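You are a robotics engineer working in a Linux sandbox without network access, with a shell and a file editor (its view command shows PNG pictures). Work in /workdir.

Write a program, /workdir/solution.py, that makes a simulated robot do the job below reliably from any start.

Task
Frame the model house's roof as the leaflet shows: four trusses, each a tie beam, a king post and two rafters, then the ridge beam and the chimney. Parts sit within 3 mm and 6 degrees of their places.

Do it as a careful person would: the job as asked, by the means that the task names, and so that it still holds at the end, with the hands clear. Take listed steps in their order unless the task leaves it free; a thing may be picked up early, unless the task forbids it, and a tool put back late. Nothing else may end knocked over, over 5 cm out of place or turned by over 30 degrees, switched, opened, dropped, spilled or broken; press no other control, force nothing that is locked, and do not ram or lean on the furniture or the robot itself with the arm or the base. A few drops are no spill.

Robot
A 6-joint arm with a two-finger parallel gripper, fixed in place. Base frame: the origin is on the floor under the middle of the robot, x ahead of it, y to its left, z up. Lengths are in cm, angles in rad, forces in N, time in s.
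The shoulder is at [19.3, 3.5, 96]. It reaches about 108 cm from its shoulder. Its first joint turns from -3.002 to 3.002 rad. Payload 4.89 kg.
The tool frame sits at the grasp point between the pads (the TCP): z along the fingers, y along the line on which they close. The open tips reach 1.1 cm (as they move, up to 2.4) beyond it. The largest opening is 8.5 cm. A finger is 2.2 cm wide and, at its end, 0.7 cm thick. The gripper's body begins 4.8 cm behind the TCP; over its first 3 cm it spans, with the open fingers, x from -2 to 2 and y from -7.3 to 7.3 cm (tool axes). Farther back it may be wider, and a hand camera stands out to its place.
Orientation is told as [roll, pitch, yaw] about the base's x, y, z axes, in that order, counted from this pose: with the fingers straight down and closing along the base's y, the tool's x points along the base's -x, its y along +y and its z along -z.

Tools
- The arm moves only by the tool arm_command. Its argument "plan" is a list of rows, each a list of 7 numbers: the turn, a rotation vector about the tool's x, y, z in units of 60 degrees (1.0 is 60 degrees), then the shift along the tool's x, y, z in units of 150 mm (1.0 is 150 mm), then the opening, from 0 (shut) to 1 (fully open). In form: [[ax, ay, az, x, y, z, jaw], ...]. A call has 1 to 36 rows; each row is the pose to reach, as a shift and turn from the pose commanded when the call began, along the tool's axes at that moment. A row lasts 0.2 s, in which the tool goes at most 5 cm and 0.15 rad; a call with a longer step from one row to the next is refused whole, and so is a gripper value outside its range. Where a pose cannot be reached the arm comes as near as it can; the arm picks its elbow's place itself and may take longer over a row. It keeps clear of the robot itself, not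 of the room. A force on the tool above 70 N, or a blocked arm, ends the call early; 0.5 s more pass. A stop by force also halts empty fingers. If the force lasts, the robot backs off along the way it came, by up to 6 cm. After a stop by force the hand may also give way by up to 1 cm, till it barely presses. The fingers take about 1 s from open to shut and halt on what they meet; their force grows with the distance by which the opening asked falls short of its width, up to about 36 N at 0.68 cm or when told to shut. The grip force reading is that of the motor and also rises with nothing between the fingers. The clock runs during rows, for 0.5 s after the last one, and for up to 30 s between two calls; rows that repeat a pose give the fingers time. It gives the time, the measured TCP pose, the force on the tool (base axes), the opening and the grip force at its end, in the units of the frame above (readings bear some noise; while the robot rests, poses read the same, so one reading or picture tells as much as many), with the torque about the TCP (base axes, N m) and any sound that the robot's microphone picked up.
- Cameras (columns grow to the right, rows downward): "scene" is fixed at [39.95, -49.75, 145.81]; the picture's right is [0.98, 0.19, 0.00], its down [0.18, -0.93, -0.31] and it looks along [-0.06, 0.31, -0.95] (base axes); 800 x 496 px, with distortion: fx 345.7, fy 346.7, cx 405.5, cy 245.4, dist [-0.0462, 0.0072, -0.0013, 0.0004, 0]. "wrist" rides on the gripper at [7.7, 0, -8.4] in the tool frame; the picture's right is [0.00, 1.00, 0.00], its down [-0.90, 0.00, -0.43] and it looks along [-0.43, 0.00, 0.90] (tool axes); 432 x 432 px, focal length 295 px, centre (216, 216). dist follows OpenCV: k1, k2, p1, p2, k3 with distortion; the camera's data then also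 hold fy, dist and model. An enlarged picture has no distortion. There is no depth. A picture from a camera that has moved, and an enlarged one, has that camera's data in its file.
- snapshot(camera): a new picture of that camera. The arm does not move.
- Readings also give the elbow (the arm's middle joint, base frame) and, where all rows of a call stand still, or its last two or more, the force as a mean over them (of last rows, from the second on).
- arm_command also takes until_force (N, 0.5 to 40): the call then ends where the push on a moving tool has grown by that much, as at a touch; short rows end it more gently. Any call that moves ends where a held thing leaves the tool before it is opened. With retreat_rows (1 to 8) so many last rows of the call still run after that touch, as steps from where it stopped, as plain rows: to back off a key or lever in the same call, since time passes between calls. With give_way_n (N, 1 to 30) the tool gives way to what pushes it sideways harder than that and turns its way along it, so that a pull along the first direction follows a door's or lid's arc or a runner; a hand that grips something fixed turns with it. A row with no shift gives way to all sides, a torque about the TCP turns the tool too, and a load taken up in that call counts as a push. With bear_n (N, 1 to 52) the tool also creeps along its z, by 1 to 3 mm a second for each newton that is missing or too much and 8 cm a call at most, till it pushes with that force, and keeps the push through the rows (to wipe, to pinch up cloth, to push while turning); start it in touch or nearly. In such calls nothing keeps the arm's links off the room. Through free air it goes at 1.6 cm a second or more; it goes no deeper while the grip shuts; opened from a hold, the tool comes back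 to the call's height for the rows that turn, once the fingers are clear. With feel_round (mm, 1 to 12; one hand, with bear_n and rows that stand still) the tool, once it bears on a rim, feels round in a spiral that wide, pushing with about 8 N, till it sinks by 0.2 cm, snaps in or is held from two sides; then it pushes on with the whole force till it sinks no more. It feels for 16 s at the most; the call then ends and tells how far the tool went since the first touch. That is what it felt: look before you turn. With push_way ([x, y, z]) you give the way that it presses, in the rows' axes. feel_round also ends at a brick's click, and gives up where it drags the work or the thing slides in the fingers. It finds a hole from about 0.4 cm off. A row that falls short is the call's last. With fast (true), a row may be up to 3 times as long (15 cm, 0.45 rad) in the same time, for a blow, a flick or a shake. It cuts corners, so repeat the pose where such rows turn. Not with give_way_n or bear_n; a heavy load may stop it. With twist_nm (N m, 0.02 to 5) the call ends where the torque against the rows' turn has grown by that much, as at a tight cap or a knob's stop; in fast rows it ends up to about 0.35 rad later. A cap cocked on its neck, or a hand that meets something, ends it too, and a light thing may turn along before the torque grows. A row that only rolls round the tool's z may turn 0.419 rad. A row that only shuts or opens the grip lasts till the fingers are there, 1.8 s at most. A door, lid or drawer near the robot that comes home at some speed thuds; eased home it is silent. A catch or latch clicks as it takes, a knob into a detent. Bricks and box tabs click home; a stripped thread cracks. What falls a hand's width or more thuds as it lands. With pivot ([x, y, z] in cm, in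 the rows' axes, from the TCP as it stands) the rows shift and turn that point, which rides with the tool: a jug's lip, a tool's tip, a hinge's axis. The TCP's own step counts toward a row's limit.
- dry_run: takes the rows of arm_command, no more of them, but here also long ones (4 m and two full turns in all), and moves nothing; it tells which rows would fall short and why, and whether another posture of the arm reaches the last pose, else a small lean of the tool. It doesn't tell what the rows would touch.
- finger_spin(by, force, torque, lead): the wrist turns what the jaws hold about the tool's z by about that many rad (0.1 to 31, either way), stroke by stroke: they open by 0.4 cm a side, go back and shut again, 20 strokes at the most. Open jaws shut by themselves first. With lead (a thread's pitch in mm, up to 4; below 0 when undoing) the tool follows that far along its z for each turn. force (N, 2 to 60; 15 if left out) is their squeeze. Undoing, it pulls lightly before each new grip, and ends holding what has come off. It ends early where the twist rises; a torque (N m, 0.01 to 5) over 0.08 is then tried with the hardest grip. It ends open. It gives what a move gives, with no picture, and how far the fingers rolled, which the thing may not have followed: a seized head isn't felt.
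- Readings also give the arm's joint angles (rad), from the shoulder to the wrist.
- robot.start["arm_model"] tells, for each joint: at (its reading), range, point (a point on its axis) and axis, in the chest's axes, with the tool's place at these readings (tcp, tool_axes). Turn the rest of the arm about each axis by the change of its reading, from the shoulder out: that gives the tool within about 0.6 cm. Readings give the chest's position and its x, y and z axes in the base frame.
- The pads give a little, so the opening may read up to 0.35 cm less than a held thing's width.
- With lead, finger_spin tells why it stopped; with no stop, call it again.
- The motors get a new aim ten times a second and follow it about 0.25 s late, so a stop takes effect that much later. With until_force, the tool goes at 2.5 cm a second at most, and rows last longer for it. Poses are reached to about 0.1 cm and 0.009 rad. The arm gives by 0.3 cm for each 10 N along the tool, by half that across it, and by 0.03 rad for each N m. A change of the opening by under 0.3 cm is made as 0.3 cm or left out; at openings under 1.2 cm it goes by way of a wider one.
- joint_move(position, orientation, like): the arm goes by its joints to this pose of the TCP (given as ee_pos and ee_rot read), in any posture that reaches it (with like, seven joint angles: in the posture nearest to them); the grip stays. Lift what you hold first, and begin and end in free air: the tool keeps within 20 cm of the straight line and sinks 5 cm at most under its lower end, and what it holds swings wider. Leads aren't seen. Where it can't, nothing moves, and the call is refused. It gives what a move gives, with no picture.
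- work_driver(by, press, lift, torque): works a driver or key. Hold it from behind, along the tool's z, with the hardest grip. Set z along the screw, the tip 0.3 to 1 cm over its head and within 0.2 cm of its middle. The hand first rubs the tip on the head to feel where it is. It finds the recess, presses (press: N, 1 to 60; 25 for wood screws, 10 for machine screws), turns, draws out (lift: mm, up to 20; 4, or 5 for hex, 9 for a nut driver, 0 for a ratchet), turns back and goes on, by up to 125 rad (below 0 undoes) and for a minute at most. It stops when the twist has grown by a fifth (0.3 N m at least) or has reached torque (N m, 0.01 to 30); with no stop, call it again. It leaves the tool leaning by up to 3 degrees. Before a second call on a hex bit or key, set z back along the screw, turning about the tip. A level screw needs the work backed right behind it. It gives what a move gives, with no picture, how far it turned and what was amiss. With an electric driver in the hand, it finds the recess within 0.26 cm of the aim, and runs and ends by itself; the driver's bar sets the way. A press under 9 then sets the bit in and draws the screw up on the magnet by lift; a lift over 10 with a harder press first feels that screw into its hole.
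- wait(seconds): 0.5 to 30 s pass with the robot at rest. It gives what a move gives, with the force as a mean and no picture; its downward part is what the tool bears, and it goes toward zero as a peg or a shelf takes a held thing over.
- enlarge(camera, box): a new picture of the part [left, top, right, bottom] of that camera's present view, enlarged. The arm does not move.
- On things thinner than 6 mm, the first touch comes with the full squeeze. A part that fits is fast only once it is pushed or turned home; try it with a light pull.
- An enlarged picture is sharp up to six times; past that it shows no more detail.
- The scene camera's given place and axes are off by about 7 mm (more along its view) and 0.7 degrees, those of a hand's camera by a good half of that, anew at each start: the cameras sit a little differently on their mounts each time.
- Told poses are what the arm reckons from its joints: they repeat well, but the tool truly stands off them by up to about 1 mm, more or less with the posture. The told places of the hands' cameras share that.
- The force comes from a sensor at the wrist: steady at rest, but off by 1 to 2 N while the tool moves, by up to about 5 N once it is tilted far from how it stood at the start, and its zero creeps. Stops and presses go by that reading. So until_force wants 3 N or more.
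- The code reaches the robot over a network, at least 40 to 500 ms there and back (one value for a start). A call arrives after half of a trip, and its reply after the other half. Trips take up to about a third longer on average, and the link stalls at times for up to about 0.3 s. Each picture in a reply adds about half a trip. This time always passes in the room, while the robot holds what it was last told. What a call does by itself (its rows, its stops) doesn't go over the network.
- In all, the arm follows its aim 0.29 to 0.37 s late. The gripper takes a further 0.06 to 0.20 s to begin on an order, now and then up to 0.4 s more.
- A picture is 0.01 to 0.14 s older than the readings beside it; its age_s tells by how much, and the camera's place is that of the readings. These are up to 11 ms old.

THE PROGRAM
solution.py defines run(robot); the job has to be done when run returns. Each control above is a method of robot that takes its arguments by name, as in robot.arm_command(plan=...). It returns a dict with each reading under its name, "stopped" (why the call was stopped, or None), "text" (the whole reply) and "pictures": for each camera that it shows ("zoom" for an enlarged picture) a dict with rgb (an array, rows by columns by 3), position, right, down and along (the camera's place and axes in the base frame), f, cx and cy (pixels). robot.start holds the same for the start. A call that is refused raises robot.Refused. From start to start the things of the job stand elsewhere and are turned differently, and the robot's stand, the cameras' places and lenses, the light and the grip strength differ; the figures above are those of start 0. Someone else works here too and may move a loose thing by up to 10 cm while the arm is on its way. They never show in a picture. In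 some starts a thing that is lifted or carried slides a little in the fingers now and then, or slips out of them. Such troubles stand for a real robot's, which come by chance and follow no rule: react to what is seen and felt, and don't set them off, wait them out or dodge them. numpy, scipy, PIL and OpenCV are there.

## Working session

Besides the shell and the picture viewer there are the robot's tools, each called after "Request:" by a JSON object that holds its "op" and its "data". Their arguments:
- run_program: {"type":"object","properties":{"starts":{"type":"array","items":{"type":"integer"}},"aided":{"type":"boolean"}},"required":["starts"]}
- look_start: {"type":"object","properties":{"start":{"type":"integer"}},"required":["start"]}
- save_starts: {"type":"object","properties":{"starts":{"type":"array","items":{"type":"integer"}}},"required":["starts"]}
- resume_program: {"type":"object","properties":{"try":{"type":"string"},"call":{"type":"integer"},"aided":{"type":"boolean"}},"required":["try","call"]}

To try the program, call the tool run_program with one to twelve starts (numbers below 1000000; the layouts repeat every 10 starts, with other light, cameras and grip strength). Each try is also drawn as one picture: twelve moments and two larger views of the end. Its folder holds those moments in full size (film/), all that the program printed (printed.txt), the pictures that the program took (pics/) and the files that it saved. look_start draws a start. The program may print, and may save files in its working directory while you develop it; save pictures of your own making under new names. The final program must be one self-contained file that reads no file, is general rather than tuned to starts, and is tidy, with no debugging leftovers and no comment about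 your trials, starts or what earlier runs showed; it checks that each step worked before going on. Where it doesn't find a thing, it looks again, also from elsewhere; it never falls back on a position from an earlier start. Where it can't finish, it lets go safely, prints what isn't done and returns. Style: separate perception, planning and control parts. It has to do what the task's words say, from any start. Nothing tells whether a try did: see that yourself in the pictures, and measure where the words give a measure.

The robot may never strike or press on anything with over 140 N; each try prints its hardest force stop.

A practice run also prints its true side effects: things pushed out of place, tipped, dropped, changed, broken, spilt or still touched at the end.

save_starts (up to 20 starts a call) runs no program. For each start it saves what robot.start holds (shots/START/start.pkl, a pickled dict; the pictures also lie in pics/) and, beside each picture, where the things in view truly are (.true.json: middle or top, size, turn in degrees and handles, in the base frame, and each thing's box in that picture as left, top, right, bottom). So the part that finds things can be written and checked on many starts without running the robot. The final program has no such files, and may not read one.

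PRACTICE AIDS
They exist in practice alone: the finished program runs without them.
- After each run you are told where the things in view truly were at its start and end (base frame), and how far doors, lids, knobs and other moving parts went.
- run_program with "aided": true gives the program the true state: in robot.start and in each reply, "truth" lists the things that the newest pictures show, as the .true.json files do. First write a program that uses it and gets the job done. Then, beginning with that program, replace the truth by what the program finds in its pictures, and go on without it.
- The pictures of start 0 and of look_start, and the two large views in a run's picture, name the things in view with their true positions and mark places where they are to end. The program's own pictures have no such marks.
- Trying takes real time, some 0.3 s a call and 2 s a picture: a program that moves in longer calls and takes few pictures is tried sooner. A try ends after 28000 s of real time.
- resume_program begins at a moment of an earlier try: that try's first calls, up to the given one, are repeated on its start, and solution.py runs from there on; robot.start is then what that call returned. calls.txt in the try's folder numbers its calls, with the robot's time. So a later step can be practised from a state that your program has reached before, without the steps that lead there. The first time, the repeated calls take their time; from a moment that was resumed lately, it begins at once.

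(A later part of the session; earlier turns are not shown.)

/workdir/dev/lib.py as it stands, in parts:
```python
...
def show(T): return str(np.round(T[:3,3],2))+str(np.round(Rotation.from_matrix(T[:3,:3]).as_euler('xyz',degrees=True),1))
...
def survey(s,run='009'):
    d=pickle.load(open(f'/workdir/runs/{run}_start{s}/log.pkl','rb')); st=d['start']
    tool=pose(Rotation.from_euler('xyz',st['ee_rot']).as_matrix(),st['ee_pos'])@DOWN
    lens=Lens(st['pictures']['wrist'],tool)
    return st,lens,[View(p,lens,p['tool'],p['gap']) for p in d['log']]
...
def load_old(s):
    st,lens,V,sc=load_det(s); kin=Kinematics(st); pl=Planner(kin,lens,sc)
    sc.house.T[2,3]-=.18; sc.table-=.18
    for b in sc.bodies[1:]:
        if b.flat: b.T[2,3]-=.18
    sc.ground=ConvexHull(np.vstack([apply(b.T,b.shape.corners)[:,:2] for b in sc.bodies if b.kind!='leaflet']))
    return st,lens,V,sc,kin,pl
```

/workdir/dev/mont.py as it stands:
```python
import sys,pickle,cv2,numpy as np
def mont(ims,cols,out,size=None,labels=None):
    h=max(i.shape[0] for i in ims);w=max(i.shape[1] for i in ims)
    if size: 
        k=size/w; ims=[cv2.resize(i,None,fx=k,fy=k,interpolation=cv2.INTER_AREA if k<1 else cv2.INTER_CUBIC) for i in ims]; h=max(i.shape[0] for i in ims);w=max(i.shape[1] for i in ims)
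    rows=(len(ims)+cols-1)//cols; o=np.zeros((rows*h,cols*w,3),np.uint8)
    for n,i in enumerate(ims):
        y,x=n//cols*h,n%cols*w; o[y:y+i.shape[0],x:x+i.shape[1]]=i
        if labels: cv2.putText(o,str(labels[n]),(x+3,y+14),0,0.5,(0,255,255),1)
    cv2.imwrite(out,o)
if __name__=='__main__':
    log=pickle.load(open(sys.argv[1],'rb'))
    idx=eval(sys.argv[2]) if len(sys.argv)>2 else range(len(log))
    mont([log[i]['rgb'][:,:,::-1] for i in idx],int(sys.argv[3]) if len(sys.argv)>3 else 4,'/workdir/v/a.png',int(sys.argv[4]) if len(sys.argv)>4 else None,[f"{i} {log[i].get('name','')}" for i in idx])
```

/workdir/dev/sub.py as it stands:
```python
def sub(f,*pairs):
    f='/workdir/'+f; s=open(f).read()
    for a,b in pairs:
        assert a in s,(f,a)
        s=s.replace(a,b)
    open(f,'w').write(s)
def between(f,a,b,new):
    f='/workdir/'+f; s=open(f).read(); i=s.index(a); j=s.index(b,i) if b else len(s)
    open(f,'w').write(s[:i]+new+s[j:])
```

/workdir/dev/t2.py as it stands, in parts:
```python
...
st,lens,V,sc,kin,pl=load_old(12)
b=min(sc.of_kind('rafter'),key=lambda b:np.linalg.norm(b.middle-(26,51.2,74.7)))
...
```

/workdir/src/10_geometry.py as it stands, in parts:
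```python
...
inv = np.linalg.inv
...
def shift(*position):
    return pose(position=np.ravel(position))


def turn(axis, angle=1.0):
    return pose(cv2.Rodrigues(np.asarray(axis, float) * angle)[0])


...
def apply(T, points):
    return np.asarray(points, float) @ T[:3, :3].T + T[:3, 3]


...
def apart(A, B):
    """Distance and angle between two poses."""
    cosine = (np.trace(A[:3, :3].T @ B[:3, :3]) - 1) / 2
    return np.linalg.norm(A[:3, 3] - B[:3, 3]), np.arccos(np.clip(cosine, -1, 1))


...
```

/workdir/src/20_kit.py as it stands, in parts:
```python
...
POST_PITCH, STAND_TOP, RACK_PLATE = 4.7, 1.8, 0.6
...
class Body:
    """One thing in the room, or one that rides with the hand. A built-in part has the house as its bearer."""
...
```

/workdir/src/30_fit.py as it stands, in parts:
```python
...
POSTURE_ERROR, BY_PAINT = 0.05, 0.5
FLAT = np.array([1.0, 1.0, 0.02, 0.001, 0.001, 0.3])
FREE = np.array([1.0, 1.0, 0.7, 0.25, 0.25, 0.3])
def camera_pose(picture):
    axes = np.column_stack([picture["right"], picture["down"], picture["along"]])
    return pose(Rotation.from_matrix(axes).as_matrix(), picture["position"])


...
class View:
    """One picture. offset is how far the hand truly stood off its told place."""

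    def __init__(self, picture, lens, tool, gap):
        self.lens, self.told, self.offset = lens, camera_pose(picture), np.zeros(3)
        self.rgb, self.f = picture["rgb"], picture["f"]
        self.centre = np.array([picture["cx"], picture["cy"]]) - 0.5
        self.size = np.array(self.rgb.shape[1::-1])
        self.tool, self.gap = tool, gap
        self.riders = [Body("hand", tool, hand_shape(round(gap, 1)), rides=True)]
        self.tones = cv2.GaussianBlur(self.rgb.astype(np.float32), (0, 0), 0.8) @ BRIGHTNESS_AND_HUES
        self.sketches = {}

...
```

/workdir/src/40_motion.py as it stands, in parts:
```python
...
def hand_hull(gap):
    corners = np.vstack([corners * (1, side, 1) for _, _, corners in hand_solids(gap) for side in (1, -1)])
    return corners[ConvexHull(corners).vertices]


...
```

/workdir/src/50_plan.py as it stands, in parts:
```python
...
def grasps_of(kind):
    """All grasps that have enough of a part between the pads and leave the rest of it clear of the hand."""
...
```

```bash
cd /workdir; cat src/50_plan.py; cat dev/lib.py dev/t.py dev/t2.py dev/sub.py dev/rv.py dev/build.sh
```

```text
# ======================================================================================================
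# Planning: grasps, and routes by which a part gets to its place
# ======================================================================================================

HOVER, LIFT, HOP_COST = 6.5, 3.0, 2.0
PLAYS = (1.6, 0.8)
BAR = unit((FOOT_KNEE - HEAD_KNEE, 0, -RAFTER_RISE))
BAR_MIDDLE, BAR_DEPTH = np.array([(FOOT_KNEE + HEAD_KNEE) / 2, 0, 0]), RAFTER_BLOCK * np.cos(RAFTER_SLOPE)
BLOCK_MIDDLES = [(s * (RAFTER_END - 1), 0, -s * (RAFTER_TOP - RAFTER_BLOCK / 2)) for s in (1, -1)]
# Where the pads can take a part: (point, closing direction, width).
GRIPS = {"tie": [((x, 0, 0), axis, 1.4) for x in (-7.5, -4.5, -1.7, 1.7, 4.5, 7.5) for axis in (Y, Z)],
         "ridge": [((x, 0, 0), axis, width) for x in (-6, -2, 2, 6) for axis, width in ((Y, 1.5), (Z, RIDGE_HEIGHT))],
         "post": [((0, 0, 7.6), X, 1.48), ((0, 0, 7.6), Y, 1.4), ((0, 0, 4.5), Y, 1.4)],
         "chimney": [((0, 0, z), axis, width) for z in (6, 8, 10) for axis, width in ((X, 2.76), (Y, 3.56))]
         + [((0, 0, 12.2), X, 3.2), ((0, 0, 12.2), Y, 4.0)],
         "rafter": [(BAR_MIDDLE + along * BAR, axis, width) for along in (-1.6, 0, 1.6)
                    for axis, width in ((Y, 1.4), (np.cross(BAR, Y), BAR_DEPTH))]
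         + [(middle, axis, width) for middle in BLOCK_MIDDLES for axis, width in ((Y, 1.4), (Z, RAFTER_BLOCK))]}


class Grasp:
    """The tool's pose in a part's frame, the width between the pads, and what speaks against it."""

    def __init__(self, T, width, cost=0.0):
        self.T, self.width, self.cost = T, width, cost
        self.hull = apply(T, hand_hull(round(width + PLAYS[1], 2)))


@functools.lru_cache(None)
def grasps_of(kind):
    """All grasps that have enough of a part between the pads and leave the rest of it clear of the hand."""
    shape, found = SHAPES[kind], []
    pad = np.array([(x, 0, -z) for x in np.arange(-1, 1.1, 0.2) for z in np.arange(0.1, 3.8, 0.2)])
    for (point, closing, width), side in itertools.product(GRIPS[kind], (1, -1)):
        across = frame(side * closing, unit(np.cross(closing, Y if abs(closing[1]) < 0.5 else X)), point)
        width = round(width, 2)
        for angle, depth in itertools.product(np.arange(0, 360, 15), (2.0, 1.2, 0.5, 0.2, -0.05, -0.4, -0.9)):
            tips = across @ turn(Y, angle * DEG) @ shift(0, 0, depth)
            held = pad[np.all([shape.depth(apply(tips, pad + s * (width / 2 - 0.03) * Y)) < 0 for s in (1, -1)], axis=0)]
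            area, T = 0.04 * len(held), tips @ shift(0, 0, -fingertip(width))
            if area < 1.05:
                continue
            points = apply(inv(T), shape.surface)
            if hand_distance(points, round(width + 0.3, 2), 1) < 0 or any(
                    hand_distance(points + back * Z, round(width + PLAYS[1], 2), 1) < 0 for back in (1.5, 3, 4.5)):
                continue
            lever = np.linalg.norm(apply(tips, held.mean(0)) - shape.centre)
            unseen = (points[:, 0] - 7.7 - 0.15 * (points[:, 2] + 8.4)).max() > 0
            found.append(Grasp(T, width, 1.6 / min(area, 4.5) + 0.1 * lever + 0.3 * unseen + 0.3 * max(0, -held[:, 2].mean() - 1.5)))
    return found


class Station:
    """A pose in which a part can rest, in its support's frame; the part sits in the support by the depth."""

    def __init__(self, local, support=None, depth=0.0, cost=0.0, place=None):
        self.local, self.support, self.depth, self.cost, self.place = local, support, depth, cost, place

    @property
    def T(self):
        return self.local if self.support is None else self.support.T @ self.local


class Hop:
    """One carry: the grasp, the openings for taking and for leaving the part, and where it goes."""

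    def __init__(self, grasp, to_take, to_leave, station):
        self.grasp, self.to_take, self.to_leave, self.station = grasp, to_take, to_leave, station


class Planner:
    """Chooses viewpoints, grasps and resting places from what the scene holds."""

    def __init__(self, kinematics, lens, scene):
        self.kinematics, self.lens, self.scene = kinematics, lens, scene
        self.failed = []

    def space(self, without=None):
        bodies = [body for body in self.scene.bodies + self.scene.lost if body is not without]
        return Space(self.kinematics, bodies, self.scene.table)

    def overhead(self, bearing, outward, sideways, height):
        """A pose with the fingers down and the camera looking away from the robot."""
        position = apply(shift(*self.kinematics.base[:2], 0) @ turn(Z, bearing), (outward, sideways, height))
        return shift(position) @ turn(Z, self.kinematics.bearing(position)) @ DOWN

    def viewpoints(self, points, count, distance, start, gap, subject=None, taken=()):
        """Tool poses that show some points from different sides, in the upper half of the picture."""
        middle, space = points.mean(0), self.space()
        blockers = [body for body in self.scene.bodies if body is not subject]
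        sight = self.lens.seat[:3, :3] @ unit((0, -0.27, 1))
        bearing, options = self.kinematics.bearing(middle), []
        for tilt, around in [(0, 0), *itertools.product((20, 38), range(0, 360, 45))]:
            way = apply(turn(Z, bearing + around * DEG) @ turn(Y, tilt * DEG), Z)
            eye = middle + distance * way
            shown = 1 - np.any([body.shape.hides(body.T, eye, points) for body in blockers], axis=0).mean()
            for yaw in (0, -70, 70):
                level = turn(Z, bearing + yaw * DEG) @ DOWN
                axis = np.cross(level[:3, :3] @ sight, -way)
                turned = turn(unit(axis), np.arcsin(np.linalg.norm(axis))) @ level
                T = shift(eye - apply(turned, self.lens.seat[:3, 3])) @ turned
                if shown > 0.3 and space.room(T, gap, self.scene.load) > 2.5:
                    options.append((T, way, shown))
        chosen, ways = [], [unit(view.T[:3, 3] - middle) for view in taken]

        def worth(option):
            T, way, shown = option
            novelty = min([np.linalg.norm(way - other) for other in ways] + [0.8]) if ways else way[2] - 0.2
            return shown ** 2 * novelty - 0.06 * apart(T, ([start] + chosen)[-1])[1]

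        while options and len(chosen) < count:
            T, way, _ = max(options, key=worth)
            chosen, ways = chosen + [T], ways + [way]
        return chosen

    def sockets(self, kind, space):
        """The ways in which a part can be stood in an empty square socket."""
        floors = [(holder, shift(0, 0, HOLDER_TOP - SOCKET_DEPTH), 0.0) for holder in self.scene.of_kind("holder")]
        floors.append((self.scene.house, shift(SOCKET_X, 0, SOCKET_TOP - SOCKET_DEPTH), 2.0))
        for (support, floor, cost), quarter, standing in itertools.product(floors, range(4), STANDING[kind]):
            station = Station(floor @ turn(Z, quarter * np.pi / 2) @ standing, support, SOCKET_DEPTH, cost)
            rim = (support.T @ floor)[2, 3] + SOCKET_DEPTH
            if all(space.load_room(SHAPES[kind], shift(0, 0, rise) @ station.T, rim + 0.2) > 0.6 for rise in (0, 2, 4)):
                yield station

    def free_spots(self, space, count=3):
        """Points on the table, well within reach, that are farthest from all things."""
        low, high = self.scene.ground.min_bound, self.scene.ground.max_bound
        grid = np.array(list(itertools.product(np.arange(low[0], high[0], 1.5), np.arange(low[1], high[1], 1.5))))
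        inside = -(grid @ self.scene.ground.equations[:, :2].T + self.scene.ground.equations[:, 2]).max(1)
        reach = np.linalg.norm(grid - self.kinematics.base[:2], axis=1)
        room = np.minimum(cKDTree(space.coarse[:, :2]).query(grid)[0], inside + 2) - 0.2 * np.maximum(np.abs(reach - 65) - 15, 0)
        for _ in range(count):
            spot = grid[room.argmax()]
            room[np.linalg.norm(grid - spot, axis=1) < 10] = -np.inf
            yield spot

    def lying_places(self, kind, space):
        """The ways in which a part can be laid on a free stretch of the table."""
        shape = SHAPES[kind]
        for spot, face, eighth in itertools.product(self.free_spots(space), resting_faces(kind, 0.2), range(8)):
            turned = turn(Z, eighth * np.pi / 4) @ inv(frame(np.cross(face[:3], (1, 2, 3)), -face[:3])) @ shift(-shape.centre)
            T = shift(*spot, self.scene.table - apply(turned, shape.corners)[:, 2].min()) @ turned
            if space.load_room(shape, T, self.scene.table) > 1.5:
                yield Station(T, cost=1.0)

    def estimate(self, station, grasps):
        """For each grasp, what speaks against it at a station as far as can be told without looking at the room."""
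        T = station.T
        tools, lowest = T @ grasps["T"], (grasps["hull"] @ T[2, :3]).min(1) + T[2, 3]
        lean = np.arccos(np.clip(-tools[:, 2, 2], -1, 1))
        cost = 0.8 * lean ** 2 + 0.8 * np.maximum(-tools[:, 2, 0], 0) * (1 + (station.support is not None))
        for tool in self.failed:
            cost += 1.5 * ((np.linalg.norm(tools[:, :3, 3] - tool[:3, 3], axis=1) < 2.0)
                           & (np.abs(tools[:, :3, 1] @ tool[:3, 1]) > 0.9) & (tools[:, :3, 2] @ tool[:3, 2] > 0.9))
        return np.where((lean < 80 * DEG) & (lowest > self.scene.table + 0.16), cost, np.inf)

    def rate(self, space, station, grasp):
        """What the lack of room costs at a station, and the opening with which the hand comes or goes."""
        T, best = station.T @ grasp.T, (np.inf, None)
        if space.hand_room(T, round(grasp.width + PLAYS[1], 2)) < 0.04:
            return best
        carrying = space.least_room([shift(0, 0, rise) @ T for rise in (1.0, 2.2, station.depth + LIFT)], grasp.width)
        for play in PLAYS if carrying > 0.1 else ():
            gap = round(grasp.width + play, 2)
            room = min(carrying, play / 2, space.least_room(
                [shift(0, 0, 0.3) @ T] + [T @ shift(0, 0, -back) for back in (1.2, 2.6, 4.5)], gap))
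            if room > 0.05 and space.hand_room(T @ shift(0, 0, -HOVER), gap) > 0.7:
                best = min(best, (0.4 / (room + 0.1), gap))
            if room >= 0.5:
                break
        return best

    def route(self, part, places, held=None, by_table=False):
        """The cheapest hops that take a part to one of the places, and their cost.

        The part rests in the scene, or it is held by the given grasp. The room at a station is only looked
        into once a route would lead through it.
        """
        space = self.space(part)
        goals = [Station(T, self.scene.house, place.depth, 0.0, place) for place in places for T in place.poses]
        stations = [Station(part.T), *goals, *self.sockets(part.kind, space),
                    *(self.lying_places(part.kind, space) if by_table else ())]
        grasps = grasps_of(part.kind) + [held] * (held is not None)
        arrays = {"T": np.array([grasp.T for grasp in grasps]), "hull": grasp_hulls(grasps)}
        plain = np.array([self.estimate(station, arrays) for station in stations])
        cost, opening = plain + 0.55, np.full(plain.shape, np.nan)
        if held is not None:
            cost[0], cost[0, -1], opening[0] = np.inf, 0.0, 0.0
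        fees, tolls = np.array([grasp.cost for grasp in grasps]) + HOP_COST, np.array([station.cost for station in stations])
        is_goal = np.array([station.place is not None for station in stations])
        for _ in range(1500):
            value = np.where(is_goal, 0.0, np.inf)
            for _ in range(4):
                arriving = cost + value[:, None]
                arriving[0] = np.inf
                leaving = cost + arriving.min(0) + fees
                value = np.where(is_goal, 0.0, leaving.min(1) + tolls)
            if not np.isfinite(value[0]):
                break
            here, hops, settled = 0, [], True
            while not is_goal[here] and settled:
                ranked = [g for g in np.argsort(leaving[here])[:8] if np.isfinite(leaving[here, g])]
                g, there = ranked[0], arriving[:, ranked[0]].argmin()
                settled = not np.isnan(opening[[here, there], g]).any()
                for k in () if settled else ranked:
                    for s in (here, arriving[:, k].argmin()):
                        if np.isnan(opening[s, k]) and np.isfinite(cost[here, k]):
                            lack, gap = self.rate(space, stations[s], grasps[k])
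                            cost[s, k], opening[s, k] = plain[s, k] + lack, gap or 0.0
                hops.append(Hop(grasps[g], opening[here, g], opening[there, g], stations[there]))
                here = there
            if settled:
                return hops, value[0]
        return None, np.inf

    def is_covered(self, part):
        others = [body for body in self.scene.bodies if body.kind in PARTS and body is not part]
        space = Space(self.kinematics, others, self.scene.table)
        return any(space.load_room(part.shape, shift(0, 0, rise) @ part.T) < -0.25 for rise in (0.8, 1.8, 3.0))


def grasp_hulls(grasps):
    size = max(len(grasp.hull) for grasp in grasps)
    return np.array([np.resize(grasp.hull, (size, 3)) for grasp in grasps])
import sys,pickle,glob,time
sys.path.insert(0,'/workdir/dev')
from mont import mont
for f in sorted(glob.glob('/workdir/src/*.py')): exec(compile(open(f).read(),f,'exec'))
np.set_printoptions(suppress=True,linewidth=200,precision=3)
def at(x,y,z,yaw,rx=0,ry=0): return shift(x,y,z)@turn(Z,yaw*DEG)@turn(Y,ry*DEG)@turn(X,rx*DEG)
def show(T): return str(np.round(T[:3,3],2))+str(np.round(Rotation.from_matrix(T[:3,:3]).as_euler('xyz',degrees=True),1))
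def draw(view,bodies,k=2,others=None):
    im=cv2.resize(view.rgb[:,:,::-1],None,fx=k,fy=k,interpolation=cv2.INTER_CUBIC)
    for t in traces(bodies,[view],others or bodies):
        t.search(.12)
        for p,c,m,n in zip(t.pixels,t.clarity,t.miss,t.noise):
            x,y=np.round((p+.5)*k-.5).astype(int); im[max(y,0):y+2,max(x,0):x+2]=(0,255,0) if c>.5 and abs(m)<1.5*n else (255,0,255)
    return im
def survey(s,run='009'):
    d=pickle.load(open(f'/workdir/runs/{run}_start{s}/log.pkl','rb')); st=d['start']
    tool=pose(Rotation.from_euler('xyz',st['ee_rot']).as_matrix(),st['ee_pos'])@DOWN
    lens=Lens(st['pictures']['wrist'],tool)
    return st,lens,[View(p,lens,p['tool'],p['gap']) for p in d['log']]
def true_house(st):
    t=[t for t in st['truth'] if t['name']=='model house'][0]
    return at(*t['centre'][:2],74,t['yaw'])@shift(1.75,0,0)
def calib0(lens,V):
    P=[]
    for v in V[:4]:
        p=Body('pads',v.tool,pads_shape(v.gap),True); v.riders.append(p); P.append(p)
    fit({p:np.zeros(6) for p in P},V[:4],[],[1.5,1.2,1,.6,.3,.2,.1,.1],lens_spread=np.r_[[.6]*3,[.0]*3])
    return P
def calib(lens,V,h,P):
    fit({h:np.array([1,1,1,.001,.001,.1])},V,[],[1.4,1,.6],drift=0)
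    fit({h:np.array([1,1,1,.001,.001,.1]),**{p:np.zeros(6) for p in P}},V,[],[.45,.45,.35,.3,.2,.15,.1,.1,.1],lens_spread=np.r_[[.3]*3,[.01]*3])
NAMES={'rafter':'rafter','tie beam':'tie','king post':'post','model house':'house'}
def compare(bodies,truth):
    out=[]
    for t in truth:
        k=NAMES.get(t['name']); c=[b for b in bodies if b.kind==k]
        if not c: out.append(f"NO {k}"); continue
        b=min(c,key=lambda b:np.linalg.norm(b.middle-t['centre'])); d=np.linalg.norm(b.middle-t['centre'])
        dy=(np.degrees(np.arctan2(b.T[1,0],b.T[0,0]))-t['yaw']+180)%360-180; tilt=np.degrees(np.arccos(b.T[2,2]))
        if k!='rafter': dy=(dy+90)%180-90
        bad=d>.35 or 3<abs(dy)<177
        if bad: out.append(f"{k} {t['centre']} d={d:.2f} dy={dy:.0f} tilt {tilt:.0f}/{t['tilt']} m={b.merit:.2f}")
        elif abs(dy)>90: out.append('flip')
    return out
def load_det(s):
    st,lens,V=survey(s); lens.table_colour=table_colour(V[:4]); sc=Scene()
    B,lens.error,O=pickle.load(open(f'/workdir/dev/det{s}.pkl','rb'))
    for v,o in zip(V,O): v.offset=o
    for k,T,f in B: b=Body(k,T); b.flat=f; sc.bodies.append(b)
    sc.house=sc.bodies[0]; sc.table=sc.house.T[2,3]; sc.low,sc.high=sc.house.middle[:2]-(45,70),sc.house.middle[:2]+(50,70)
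    return st,lens,V,sc
def load_old(s):
    st,lens,V,sc=load_det(s); kin=Kinematics(st); pl=Planner(kin,lens,sc)
    sc.house.T[2,3]-=.18; sc.table-=.18
    for b in sc.bodies[1:]:
        if b.flat: b.T[2,3]-=.18
    sc.ground=ConvexHull(np.vstack([apply(b.T,b.shape.corners)[:,:2] for b in sc.bodies if b.kind!='leaflet']))
    return st,lens,V,sc,kin,pl
exec(open('/workdir/dev/lib.py').read())
for k in PARTS:
    t0=time.time(); g=grasps_of(k); print(k,len(g),round(time.time()-t0,1),len(resting_faces(k)),len(resting_faces(k,.2)))
for s in eval(sys.argv[1]):
    st,lens,V,sc=load_det(s); kin=Kinematics(st); pl=Planner(kin,lens,sc)
    sc.house.T[2,3]-=.18; sc.table-=.18
    for b in sc.bodies[1:]:
        if b.flat: b.T[2,3]-=.18
    sc.ground=ConvexHull(np.vstack([apply(b.T,b.shape.corners)[:,:2] for b in sc.bodies if b.kind!='leaflet']))
    print('start',s); T0=time.time()
    while sc.open_places():
        P=sc.open_places(); C=[b for b in sc.of_kind(P[0].kind) if not b.bearer]
        if not C: print('  none',P[0].kind); sc.built[P[0]]=None; continue
        t0=time.time(); R=[pl.route(b,P[:1]) for b in C]
        i=int(np.argmin([r[1]+5*pl.is_covered(b) for r,b in zip(R,C)]))
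        if R[i][0] is None: R=[pl.route(b,P[:1],by_table=True) for b in C]; i=int(np.argmin([r[1] for r in R]))
        b=C[i]; txt=''; T=b.T
        for h in R[i][0] or []:
            txt+=f" w{h.grasp.width} {np.degrees(np.arccos(-(T@h.grasp.T)[2,2])):.0f}>{np.degrees(np.arccos(-(h.station.T@h.grasp.T)[2,2])):.0f} {h.station.support.kind if h.station.support else 'table'};"; T=h.station.T
        print('  ',P[0].kind,np.round([r[1] for r in R],1),txt,f'{time.time()-t0:.1f}s')
        b.T=sc.house.T@P[0].T; sc.enter(b,P)
exec(open('/workdir/dev/lib.py').read())
st,lens,V,sc,kin,pl=load_old(12)
b=min(sc.of_kind('rafter'),key=lambda b:np.linalg.norm(b.middle-(26,51.2,74.7)))
G=grasps_of('rafter'); A={"T": np.array([g.T for g in G]), "hull": grasp_hulls(G)}; sp=pl.space(b)
S=Station(b.T); e=pl.estimate(S,A); ok=[i for i in np.flatnonzero(np.isfinite(e)) if np.isfinite(pl.rate(sp,S,G[i])[0])]
print(len(np.flatnonzero(np.isfinite(e))),len(ok))
from collections import Counter
print(Counter((G[i].width,round(np.degrees(np.arccos(-(b.T@G[i].T)[2,2])))) for i in ok))
for s in pl.sockets('rafter',sp):
    e2=pl.estimate(s,A); c=[(round(e2[i]+e[i]+G[i].cost+pl.rate(sp,s,G[i])[0],1),G[i].width,round(np.degrees(np.arccos(-(s.T@G[i].T)[2,2])))) for i in ok if np.isfinite(e2[i])]
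    print(s.support.kind,show(s.T),len(c),sorted(c)[:3])
def sub(f,*pairs):
    f='/workdir/'+f; s=open(f).read()
    for a,b in pairs:
        assert a in s,(f,a)
        s=s.replace(a,b)
    open(f,'w').write(s)
def between(f,a,b,new):
    f='/workdir/'+f; s=open(f).read(); i=s.index(a); j=s.index(b,i) if b else len(s)
    open(f,'w').write(s[:i]+new+s[j:])
exec(open('/workdir/dev/lib.py').read())
d=pickle.load(open(glob.glob(f'/workdir/runs/{sys.argv[1]}_*/log.pkl')[0],'rb')); log=d['log']; ims=[];lab=[]
for i in eval(sys.argv[2]) if len(sys.argv)>2 else range(len(log)):
    p=log[i]; lens=Lens(p,p['tool']); lens.error=d['error']; v=View(p,lens,p['tool'],p['gap']); v.offset=p.get('offset',v.offset)
    B=[Body(k,T) for k,T in p['bodies']]; R=[Body(k,T,rides=True) for k,T in p.get('riders',[]) if k in SHAPES]; v.riders+=R
    ims.append(draw(v,B+R,float(sys.argv[4]) if len(sys.argv)>4 else 1.3,B) if len(sys.argv)<6 else p['rgb'][:,:,::-1]); lab.append(f"{i} {p['name']}")
mont(ims,int(sys.argv[3]) if len(sys.argv)>3 else 3,'/workdir/v/a.png',None,lab)
#!/bin/bash
# dev/build.sh [extra files]: joins the sources (and a development tail) into solution.py
cd /workdir && cat src/*.py "$@" > solution.py && python3 -c "import ast;ast.parse(open('solution.py').read())" && wc -l solution.py
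```

View /workdir/start0/pics/000_scene.png

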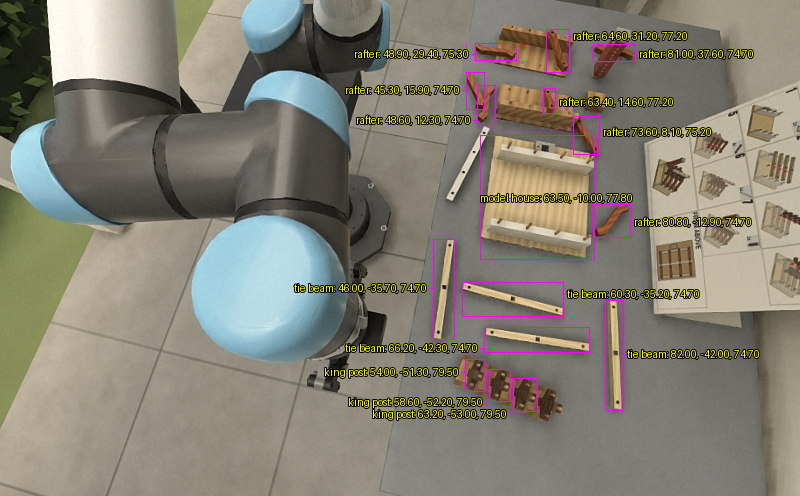

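```bash
cd /workdir; export OMP_NUM_THREADS=1 OPENBLAS_NUM_THREADS=1; cat > dev/t3.py <<'EOF'
exec(open('/workdir/dev/lib.py').read())
from collections import Counter
G=grasps_of('rafter'); print(len(G))
# rafter lying on its side (y up)
T=shift(0,0,.7)@turn(X,np.pi/2)
rows=[]
for g in G:
    tool=T@g.T; lean=np.degrees(np.arccos(np.clip(-tool[2,2],-1,1)))
    if lean<80 and abs(tool[2,1])<.1: rows.append((g.width,round(lean),round(apply(T,g.hull)[:,2].min(),2)))
c={}
for w,l,z in rows: c.setdefault((w,l),[]).append(z)
for k in sorted(c): print(k,len(c[k]),sorted(set(c[k])))
print(hand_hull(2.4))
EOF
python3 dev/t3.py
```

```text
1634
(np.float64(1.35), 0) 30 [np.float64(-1.3), np.float64(-0.5), np.float64(0.2), np.float64(0.5), np.float64(0.75)]
(np.float64(1.35), 15) 60 [np.float64(-1.52), np.float64(-0.74), np.float64(-0.07), np.float64(0.22), np.float64(0.46)]
(np.float64(1.35), 30) 54 [np.float64(-1.58), np.float64(-0.89), np.float64(-0.28), np.float64(-0.02), np.float64(0.19)]
(np.float64(1.35), 45) 36 [np.float64(-0.93), np.float64(-0.43), np.float64(-0.22), np.float64(-0.04), np.float64(0.21)]
(1.6, 0) 20 [np.float64(-1.3), np.float64(-0.5), np.float64(0.2), np.float64(0.5), np.float64(0.75)]
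(1.6, 15) 26 [np.float64(-1.52), np.float64(-0.74), np.float64(-0.07), np.float64(0.22), np.float64(0.46)]
(1.6, 30) 14 [np.float64(-0.89), np.float64(-0.28), np.float64(-0.02), np.float64(0.19)]
(1.6, 45) 14 [np.float64(-0.93), np.float64(-0.43), np.float64(-0.22), np.float64(-0.04)]
(1.6, 60) 14 [np.float64(-3.61), np.float64(-3.26), np.float64(-3.11), np.float64(-2.98), np.float64(-1.75), np.float64(-1.4), np.float64(-1.25), np.float64(-1.12)]
(1.6, 75) 14 [np.float64(-7.19), np.float64(-7.01), np.float64(-6.93), np.float64(-6.87), np.float64(-4.45), np.float64(-4.27), np.float64(-4.19), np.float64(-4.12)]
[[ -1.1     1.9     2.4  ]
 [  1.1     1.9     2.4  ]
 [ -1.1    -1.9     2.4  ]
 [  1.1    -1.9     2.4  ]
 [ -1.03    2.58    1.73 ]
 [  1.03    2.58    1.73 ]
 [ -1.03   -2.58    1.73 ]
 [  1.03   -2.58    1.73 ]
 [ -1.6     4.709  -2.027]
 [  1.6     4.709  -2.027]
 [ -1.6    -4.709  -2.027]
 [  1.6    -4.709  -2.027]
 [ -1.7     4.285  -1.494]
 [ -1.7     7.156  -7.165]
 [  1.7     4.285  -1.494]
 [  1.7     7.156  -7.165]
 [ -1.7    -4.285  -1.494]
 [ -1.7    -7.156  -7.165]
 [  1.7    -4.285  -1.494]
 [  1.7    -7.156  -7.165]
 [ -4.4    -4.9   -14.8  ]
 [ -4.4    -4.9    -6.8  ]
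 [ -4.4     4.9   -14.8  ]
 [  4.4    -4.9   -14.8  ]
 [  4.4     4.9   -14.8  ]
 [ -4.4     4.9    -6.8  ]
 [ 11.27   -2.4   -10.362]
 [  9.462  -2.4    -6.571]
 [  9.462   2.4    -6.571]
 [ 11.27    2.4   -10.362]
 [ -7.5    -2.5   -12.3  ]
 [ -7.5     2.5    -6.9  ]
 [ -7.5     2.5   -12.3  ]
 [ -7.5    -2.5    -6.9  ]]
```

```bash
cd /workdir; export OMP_NUM_THREADS=1 OPENBLAS_NUM_THREADS=1; cat >> dev/t2.py <<'EOF'
print(b.flat,show(b.T),sc.table)
print(Counter((G[i].width,round(np.degrees(np.arccos(-(b.T@G[i].T)[2,2])))) for i in np.flatnonzero(np.isfinite(e))))
EOF
python3 dev/t2.py
```

```text
38 36
Counter({(np.float64(1.35), 15): 12, (np.float64(1.35), 0): 12, (1.6, 0): 8, (1.6, 15): 4})
holder [28.34 78.76 78.75][-134.7  -90.   -89.9] 1 [(np.float64(inf), np.float64(1.35), 77)]
holder [28.34 78.76 78.75][-45.3  90.   90.1] 3 [(np.float64(inf), np.float64(1.35), 77), (np.float64(inf), 1.6, 75), (np.float64(inf), 1.6, 75)]
holder [28.35 76.21 78.75][-44.7 -90.  -89.9] 1 [(np.float64(inf), np.float64(1.35), 77)]
holder [28.35 76.21 78.75][-135.3   90.    90.1] 3 [(np.float64(inf), np.float64(1.35), 77), (np.float64(inf), 1.6, 75), (np.float64(inf), 1.6, 75)]
holder [30.9  76.23 78.75][ 45.3 -90.  -89.9] 1 [(np.float64(inf), np.float64(1.35), 77)]
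holder [30.9  76.23 78.75][134.7  90.   90.1] 3 [(np.float64(inf), np.float64(1.35), 77), (np.float64(inf), 1.6, 75), (np.float64(inf), 1.6, 75)]
holder [30.88 78.78 78.75][135.3 -90.  -89.9] 1 [(np.float64(inf), np.float64(1.35), 77)]
holder [30.88 78.78 78.75][44.7 90.  90.1] 3 [(np.float64(inf), np.float64(1.35), 77), (np.float64(inf), 1.6, 75), (np.float64(inf), 1.6, 75)]
house [37.75 39.29 79.94][ -52.3  -89.8 -171.6] 2 [(np.float64(inf), np.float64(1.35), 78), (np.float64(inf), np.float64(1.35), 78)]
house [37.75 39.29 79.94][-127.7   89.8    8.4] 4 [(np.float64(inf), np.float64(1.35), 78), (np.float64(inf), np.float64(1.35), 78), (np.float64(inf), 1.6, 75)]
house [37.8  36.75 79.94][  37.7  -89.8 -171.6] 2 [(np.float64(3.4), np.float64(1.35), 77), (np.float64(inf), np.float64(1.35), 77)]
house [37.8  36.75 79.94][142.3  89.8   8.4] 4 [(np.float64(3.4), np.float64(1.35), 77), (np.float64(3.8), 1.6, 75), (np.float64(5.1), 1.6, 75)]
house [40.35 36.8  79.95][ 127.7  -89.8 -171.6] 2 [(np.float64(inf), np.float64(1.35), 77), (np.float64(inf), np.float64(1.35), 77)]
house [40.35 36.8  79.95][52.3 89.8  8.4] 4 [(np.float64(inf), np.float64(1.35), 77), (np.float64(inf), np.float64(1.35), 77), (np.float64(inf), 1.6, 75)]
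True [26.14 51.21 74.54][90.  0. 74.] 74.00159568640647
Counter({(np.float64(1.35), 15): 12, (np.float64(1.35), 0): 12, (1.6, 0): 8, (1.6, 15): 6})
```

```bash
cd /workdir; cat dev/survey_run.py dev/x_common.py dev/x1.py dev/det.py; cat dev/g1.py
```

```text
import pickle
def run(robot):
    arm=Arm(robot); kin=Kinematics(robot.start); log=[]
    q=kin.joints(arm.tool); print(q.round(3),robot.start['joint angles'],apart(kin.skeleton(q)[0],arm.tool))
    sp=Space(kin,[],74.)
    house=[t for t in robot.start['truth'] if t['name']=='model house'][0]; H=np.array(house['centre']); az=kin.bearing(H)
    p=robot.start['pictures']['wrist']; Xc=inv(arm.tool)@pose(np.c_[p['right'],p['down'],p['along']],p['position'])
    def shot(name,T,zoom=1):
        for leg in sp.way(arm.tool,T,8.5):
            if not arm.follow(leg): print('short',name,arm.reading['text'])
        log.append(dict(arm.photograph(zoom),name=name,tool=arm.tool,gap=arm.gap))
        print(name,np.round(apart(arm.tool,T),3),np.round(kin.joints(arm.tool)-np.array(arm.reading['joint angles'])[[0,1,3,4,5,6]],3))
    def ring(r,a,z): return shift(kin.base[0],kin.base[1],0)@turn(Z,a)@shift(r,0,z)@DOWN
    for a in (-48,-16,16,48): shot('inner',ring(47,az+a*DEG,106))
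    for a in (48,24,0,-24,-48): shot('outer',ring(74,az+a*DEG,106))
    for yaw,tilt in ((-80,0),(0,-20),(80,0),(0,20)):
        R=turn(Z,az+yaw*DEG)@turn(Y,-tilt*DEG)@DOWN@Xc
        shot('house',pose(R[:3,:3],H-R[:3,2]*38)@inv(Xc),1.5)
    pickle.dump(dict(log=log,start=robot.start),open('log.pkl','wb'))

import pickle, os, time
np.set_printoptions(suppress=True,linewidth=200,precision=3)
def show(T): return str(np.round(T[:3,3],2))+str(np.round(Rotation.from_matrix(T[:3,:3]).as_euler('xyz',degrees=True),1))
class Ex:
    def __init__(s,robot,n):
        s.robot=robot; s.arm=Arm(robot); s.log=[]
        d=pickle.load(open(f'/workdir/runs/009_start{n}/log.pkl','rb')); st=d['start']; s.kin=Kinematics(st)
        tool=pose(Rotation.from_euler('xyz',st['ee_rot']).as_matrix(),st['ee_pos'])@DOWN
        s.lens=Lens(st['pictures']['wrist'],tool)
        s.lens.table_colour=table_colour([View(p,s.lens,p['tool'],p['gap']) for p in d['log'][:4]])
        B,s.lens.error,O=pickle.load(open(f'/workdir/dev/det{n}.pkl','rb')); s.sc=sc=Scene()
        for k,T,f in B: b=Body(k,T); b.flat=f; sc.bodies.append(b)
        sc.house=sc.bodies[0]; sc.table=sc.house.T[2,3]; s.load=None
    def space(s,skip=()): return Space(s.kin,[b for b in s.sc.bodies if b not in skip],s.sc.table)
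    def go(s,T):
        legs=s.space().way(s.arm.tool,T,round(max(s.arm.gap,0),1),s.load)
        if legs is None: print('NO WAY',show(T)); raise SystemExit
        for leg in legs:
            if not s.arm.follow(leg): print('short',s.arm.reading['text'])
    def look(s,name,zoom=1,at=None):
        c=(216,216)
        if at is not None:
            q=apply(inv(s.arm.tool@s.lens.told@s.lens.error),at); c=q[:2]/q[2]*s.lens.f+216
        p=dict(s.arm.photograph(zoom,c),name=name,tool=s.arm.tool,gap=s.arm.gap); s.log.append(p)
        v=View(p,s.lens,p['tool'],p['gap']); p['bodies']=[(b.kind,b.T) for b in s.sc.bodies]; return v
    def note(s,v):
        s.log[-1]['bodies']=[(b.kind,b.T) for b in s.sc.bodies]; s.log[-1]['riders']=[(b.kind,b.T) for b in v.riders[1:]]; s.log[-1]['offset']=v.offset
    def say(s,name,T=None):
        r=s.arm.reading; print(name,'t',r['t'],show(inv(T)@s.arm.tool) if T is not None else '','F',r['wrist_force'],r.get('mean force',''),'M',r['wrist_torque'],'gap',r['finger_gap'],r['grasp_force'],r['stopped'])
    def save(s): pickle.dump(dict(log=s.log,error=s.lens.error),open('log.pkl','wb'))
    def pick(s,b,G,gap,spread=FLAT):
        arm=s.arm; sp=s.space([b]); print('room',b.kind,sp.hand_room(shift(0,0,.2)@b.T@G,gap))
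        arm.opening=gap; s.go(b.T@G@shift(0,0,-7))
        v=s.look(b.kind); T0=b.T; fit({b:spread},[v],s.sc.bodies,(.45,)+FROM_NEAR,drift=0); s.note(v); print('refit',show(inv(T0)@b.T))
        T=b.T@G; arm.feel(T); s.say('down',T); arm.grip(0); s.say('shut',T)
        s.sc.bodies.remove(b); s.load=Body(b.kind,inv(arm.tool)@b.T); print('load',show(s.load.T))
        arm.feel(shift(0,0,3)@arm.aim,8); s.say('lift')
    def sight(s,targets,zoom=1,at=None,sp=(.1,.03,.05,.003,.01,.003)):
        arm=s.arm; v=s.look('carry',zoom,at); r=Body(s.load.kind,arm.tool@s.load.T,rides=True); v.riders.append(r); T0={b:b.T for b in targets}
        fit({r:np.array(sp),**{b:np.array(x) for b,x in targets.items()}},[v],s.sc.bodies,FROM_NEAR,axes=arm.tool[:3,:3]); s.note(v)
        s.load.T=inv(arm.tool)@r.T; print('load',show(s.load.T),np.round(agreement(r,[v],s.sc.bodies),2),v.offset,[show(inv(T0[b])@b.T) for b in targets]); return v
    def probe(s,goal,h0,h1,offs,force=4):
        arm=s.arm; T=goal@inv(s.load.T)
        for o in offs:
            D=shift(goal[:3,:3]@np.r_[o,0]); arm.feel(shift(0,0,h0)@D@T,8); e0=(inv(goal)@arm.tool@s.load.T)[:3,3]
            ok=arm.feel(shift(0,0,h1)@D@T,force,.12); r=arm.reading
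            print('off',o,'was',e0.round(2),'->',show(inv(goal)@arm.tool@s.load.T),ok,r['wrist_force'],r['wrist_torque'])
            arm.feel(shift(0,0,h0)@D@T,15)
    def put(s,goal,gap):
        arm=s.arm; T=goal@inv(s.load.T); arm.feel(shift(0,0,(arm.tool-T)[2,3])@T,8)
        arm.feel(shift(0,0,-.3)@T,5,.15); s.say('seated',T); arm.grip(gap); arm.feel(arm.aim@shift(0,0,-6),6)
        b=Body(s.load.kind,goal); s.sc.bodies.append(b); s.load=None
        v=s.look('after'); fit({b:FREE*.2},[v],s.sc.bodies,FROM_NEAR,drift=0); s.note(v); print('placed',show(inv(goal)@b.T)); return b
    def probe2(s,goal,h0,offs,mode,targets):
        arm=s.arm
        for o in offs:
            T=goal@inv(s.load.T); D=shift(goal[:3,:3]@np.r_[o,0]); arm.feel(shift(0,0,h0)@D@T,8); e0=(inv(goal)@arm.tool@s.load.T)[:3,3]; t0=arm.reading['t']
            way=(-arm.aim[2,:3]).tolist()
            if mode[0]=='round': ok=arm.send([arm.aim]*2,bear_n=mode[1],feel_round=mode[2],push_way=way)
            elif mode[0]=='push': ok=arm.send(straight(arm.aim,shift(0,0,-.2)@D@T,.15),until_force=mode[1],**(dict(give_way_n=mode[2]) if mode[2] else {}))
            arm.aim=arm.tool; r=arm.reading
            print(mode,o,'was',e0.round(2),'->',show(inv(goal)@arm.tool@s.load.T),round(r['t']-t0,1),r['wrist_force'],r['wrist_torque'],r['stopped'],[l for l in r['text'].split('\n') if not l.split(':')[0] in r])
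            arm.feel(shift(0,0,h0-(arm.tool-T)[2,3])@arm.aim,15)
        s.sight(targets)
def run(robot):
    e=Ex(robot,12); arm,sc=e.arm,e.sc; HS=(.03,.03,.02,.001,.001,.002)
    try:
        tie=min(sc.of_kind('tie'),key=lambda b:np.linalg.norm(b.middle-(56.6,28.6,74.7)))
        if tie.T[:3,0]@e.kin.outward(tie.middle)>0: tie.T=tie.T@turn(Z,np.pi)
        e.pick(tie,shift(1.5,0,1.85)@turn(X,np.pi),3)
        G=shift(0,-3,5.7)@turn(Z,np.pi)
        e.go(shift(0,0,3.4)@sc.house.T@G@inv(e.load.T)); v=e.sight({sc.house:HS}); goal=v.place(sc.house)@G
        tg={sc.house:HS}
        e.probe2(goal,2.9,[(0,.1),(.12,0),(0,-.15)],('push',12,0),tg)
        e.probe2(goal,2.9,[(0,.1),(.12,0),(0,-.15)],('push',10,2),tg)
        e.probe2(goal,2.9,[(0,0),(0,.12),(0,-.2),(-.25,.1)],('round',8,3),tg)
        tie=e.put(goal,3)
        post=min(sc.of_kind('post'),key=lambda b:np.linalg.norm(b.middle-(63.1,8.9,79.5)))
        G=shift(0,0,6.5+2.4)@turn(Z,np.pi/2)@turn(X,np.pi)
        if (post.T@G)[:3,0]@e.kin.outward(post.middle)>0: post.T=post.T@turn(Z,np.pi)
        e.pick(post,G,3)
        G=shift(0,0,-.5); tg={sc.house:HS,tie:(.05,.05,.02,.002,.002,.002)}
        e.go(shift(0,0,3.5)@tie.T@G@inv(e.load.T)); arm.feel(shift(0,0,1.7)@tie.T@G@inv(e.load.T))
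        v=e.sight(tg); goal=v.place(tie)@G
        e.probe2(goal,1.6,[(0,.1),(.12,0),(0,-.17)],('push',12,0),tg)
        e.probe2(goal,1.6,[(0,0),(0,.15),(.15,0),(-.25,.1)],('round',8,3),tg)
        e.put(goal,3)
    finally: e.save()
exec(open('/workdir/dev/lib.py').read())
for s in eval(sys.argv[1]):
    st,lens,V=survey(s); lens.table_colour=table_colour(V[:4]); sc=Scene(); P=calib0(lens,V); e=lens.error[:3,3]; t0=time.time()
    h,m=sc.find_house(V[1:3],106); print(s,'house',round(m,2),show(inv(true_house(st))@h.T),round(time.time()-t0,1))
    calib(lens,V,h,P); print('   calibrated',show(inv(true_house(st))@h.T),show(lens.error),e,np.round(agreement(h,V,[]),2)); sc.bodies=[h]; sc.house=h; sc.table=h.T[2,3]; sc.low,sc.high=h.middle[:2]-(45,70),h.middle[:2]+(50,70)
    for k in LAYOUT_ORDER:
        t0=time.time(); a=sc.detect(k,V,any_way=k=='rafter'); print('  ',k,[round(float(b.merit),2) for b in a],f'{time.time()-t0:.1f}s',end='')
    print('\n  ',compare(sc.bodies,st['truth']))
    pickle.dump(([(b.kind,b.T,b.flat) for b in sc.bodies],lens.error,[v.offset for v in V]),open(f'/workdir/dev/det{s}.pkl','wb'))
    if len(sys.argv)>2: mont([draw(V[i],sc.bodies) for i in eval(sys.argv[2])],2,'v/a.png')
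import sys,pickle
sys.path.insert(0,'/workdir/dev')
from mont import mont
import time; t0=time.time()
for f in ('src/00_head.py','src/10_geometry.py','src/20_kit.py','dev/fitcore.py'): exec(open('/workdir/'+f).read())
print(time.time()-t0)
log=pickle.load(open('/workdir/runs/007_start2/log.pkl','rb')); mount=[np.eye(4)]
ims=[]
for i in (1,3,9,10,2,4,6):
    p=log[i]; v=View(p,mount); k=1 if p['rgb'].shape[1]>500 else 499/432
    im=cv2.resize(np.clip(p['rgb'][:,:,::-1]*1.0,0,255).astype(np.uint8),None,fx=k,fy=k)
    im=(255*(im/255.)**0.6).astype(np.uint8)
    for T,h in hand_boxes(p['gap']):
        for s in(1,-1):
            c=apply(T,box(*np.outer(h,(-1,1)).ravel()))*(1,s,1); px,z=v.project(apply(p['tool'],c))
            if z.min()<1: continue
            for a in range(8):
                for b in (1,2,4):
                    if not a&b: cv2.line(im,tuple((px[a]*k).round().astype(int)),tuple((px[a|b]*k).round().astype(int)),(0,255,0),1)
    ims.append(im[:,200:699] if k==1 else im)
mont(ims,4,'/workdir/v/a.png',470)
```

```bash
cd /workdir; export OMP_NUM_THREADS=1 OPENBLAS_NUM_THREADS=1; cat > /tmp/e.py <<'EOF'
exec(open('/workdir/dev/sub.py').read())
sub('src/30_fit.py',("FLAT = np.array([1.0, 1.0, 0.02, 0.001, 0.001, 0.3])","FLAT = np.array([1.0, 1.0, 0.001, 0.0001, 0.0001, 0.3])"),
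 ("def __init__(self, picture, lens, tool, gap):","def __init__(self, picture, lens, gap):"),
 ("""        self.tool, self.gap = tool, gap
        self.riders = [Body("hand", tool, hand_shape""","""        self.tool, self.gap = self.told @ inv(lens.told), gap
        self.riders = [Body("hand", self.tool, hand_shape"""))
sub('dev/lib.py',("View(p,lens,p['tool'],p['gap'])","View(p,lens,p['gap'])"),("if b.flat: b.T[2,3]-=.18","if b.flat: b.T[2,3]+=sc.table+RACK_PLATE*(b.kind=='post')-apply(b.T,b.shape.corners)[:,2].min()"))
sub('dev/rv.py',("View(p,lens,p['tool'],p['gap'])","View(p,lens,p['gap'])"))
between('dev/t.py',"    st,lens,V,sc=load_det","    print('start'","    st,lens,V,sc,kin,pl=load_old(s)\n")
EOF
python3 /tmp/e.py; cat > /tmp/c.py <<'EOF'
exec(open('/workdir/dev/lib.py').read())
st,lens,V=survey(12); d=pickle.load(open('/workdir/runs/009_start12/log.pkl','rb'))
for v,p in zip(V,d['log']): print(np.round(apart(v.tool,p['tool']),4),p['cx'],p['cy'],p['f'])
d=pickle.load(open(glob.glob('/workdir/runs/016*/log.pkl')[0],'rb'))
for p in d['log']: print(np.round(apart(camera_pose(p)@inv(lens.told),p['tool']),4),p['cx'],p['cy'],p['f'])
EOF
python3 /tmp/c.py; time python3 dev/t.py "[12]"
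```

```text
[0.026 0.001] 216.0 216.0 294.8
[0.037 0.002] 216.0 216.0 294.8
[0.06  0.003] 216.0 216.0 294.8
[0.045 0.004] 216.0 216.0 294.8
[0.045 0.004] 216.0 216.0 294.8
[0.019 0.002] 216.0 216.0 294.8
[0.033 0.003] 216.0 216.0 294.8
[0.024 0.002] 216.0 216.0 294.8
[0.02  0.002] 216.0 216.0 294.8
[0.04  0.002] 216.0 216.0 442.1
[0.051 0.002] 216.0 216.0 442.1
[0.033 0.005] 216.0 216.0 442.1
[0.028 0.002] 216.0 216.0 442.1
[0.046 0.002] 216.0 216.0 294.8
[0.043 0.002] 216.0 216.0 294.8
[0.027 0.002] 216.0 216.0 294.8
[0.01  0.003] 216.0 216.0 294.8
[0.04  0.002] 216.0 216.0 294.8
[0.027 0.002] 216.0 216.0 294.8
[0.025 0.003] 216.0 216.0 294.8
[0.079 0.005] 216.0 216.0 294.8
[0.066 0.004] 216.0 216.0 294.8
[0.06  0.003] 216.0 216.0 294.8
[0.074 0.004] 216.0 216.0 294.8
tie 2072 3.0 6 4
post 656 1.0 10 6
rafter 1634 2.0 4 4
ridge 1310 2.2 6 4
chimney 1248 2.5 6 5
start 12
   tie [3.9 3.9 4.6 3.9]  w1.4 0>0 house; 0.8s
   tie [3.9 3.9 5.3]  w1.4 0>0 house; 0.6s
   tie [3.9 5.3]  w1.4 0>0 house; 0.4s
   tie [5.3]  w1.4 0>0 house; 0.2s
   post [3.7 3.7 3.7 3.7]  w1.4 0>0 house; 0.8s
   post [3.5 3.7 3.7]  w1.4 0>0 house; 0.6s
   post [3.7 3.7]  w1.48 0>0 house; 0.3s
   post [3.5]  w1.4 0>0 house; 0.1s
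   rafter [ 3.4  3.4 15.   6.9  6.6  6.6 14.1  inf]  w1.4 2>0 house; 4.7s
   rafter [ 3.4 15.4 12.9 13.5 11.9 18.5  inf]  w1.4 1>0 house; 14.7s
   rafter [15.5 13.5 14.  12.  19.1  inf]  w1.6 30>60 holder; w1.4 45>45 house; 17.3s
   rafter [15.  12.4 13.1 14.3  inf]  w1.6 25>60 holder; w1.35 53>68 house; 8.9s
   rafter [18.9 13.5 18.5  inf]  w1.6 30>60 holder; w1.4 60>30 house; 16.5s
   rafter [19.2 18.5  inf]  w1.35 15>77 house; w1.4 0>0 holder; w1.4 60>30 house; 13.8s
   rafter [19.2  inf]  w1.6 15>75 house; w1.4 0>0 holder; w1.4 60>30 house; 8.3s
   rafter [18.]  w1.35 4>0 table; w1.35 45>54 holder; w1.4 60>30 house; 9.2s
   ridge [3.9]  w1.5 0>0 house; 0.2s
   chimney [4.7]  w3.2 0>0 house; 0.2s
real	1m49.485s
user	1m48.390s
sys	0m0.077s
```

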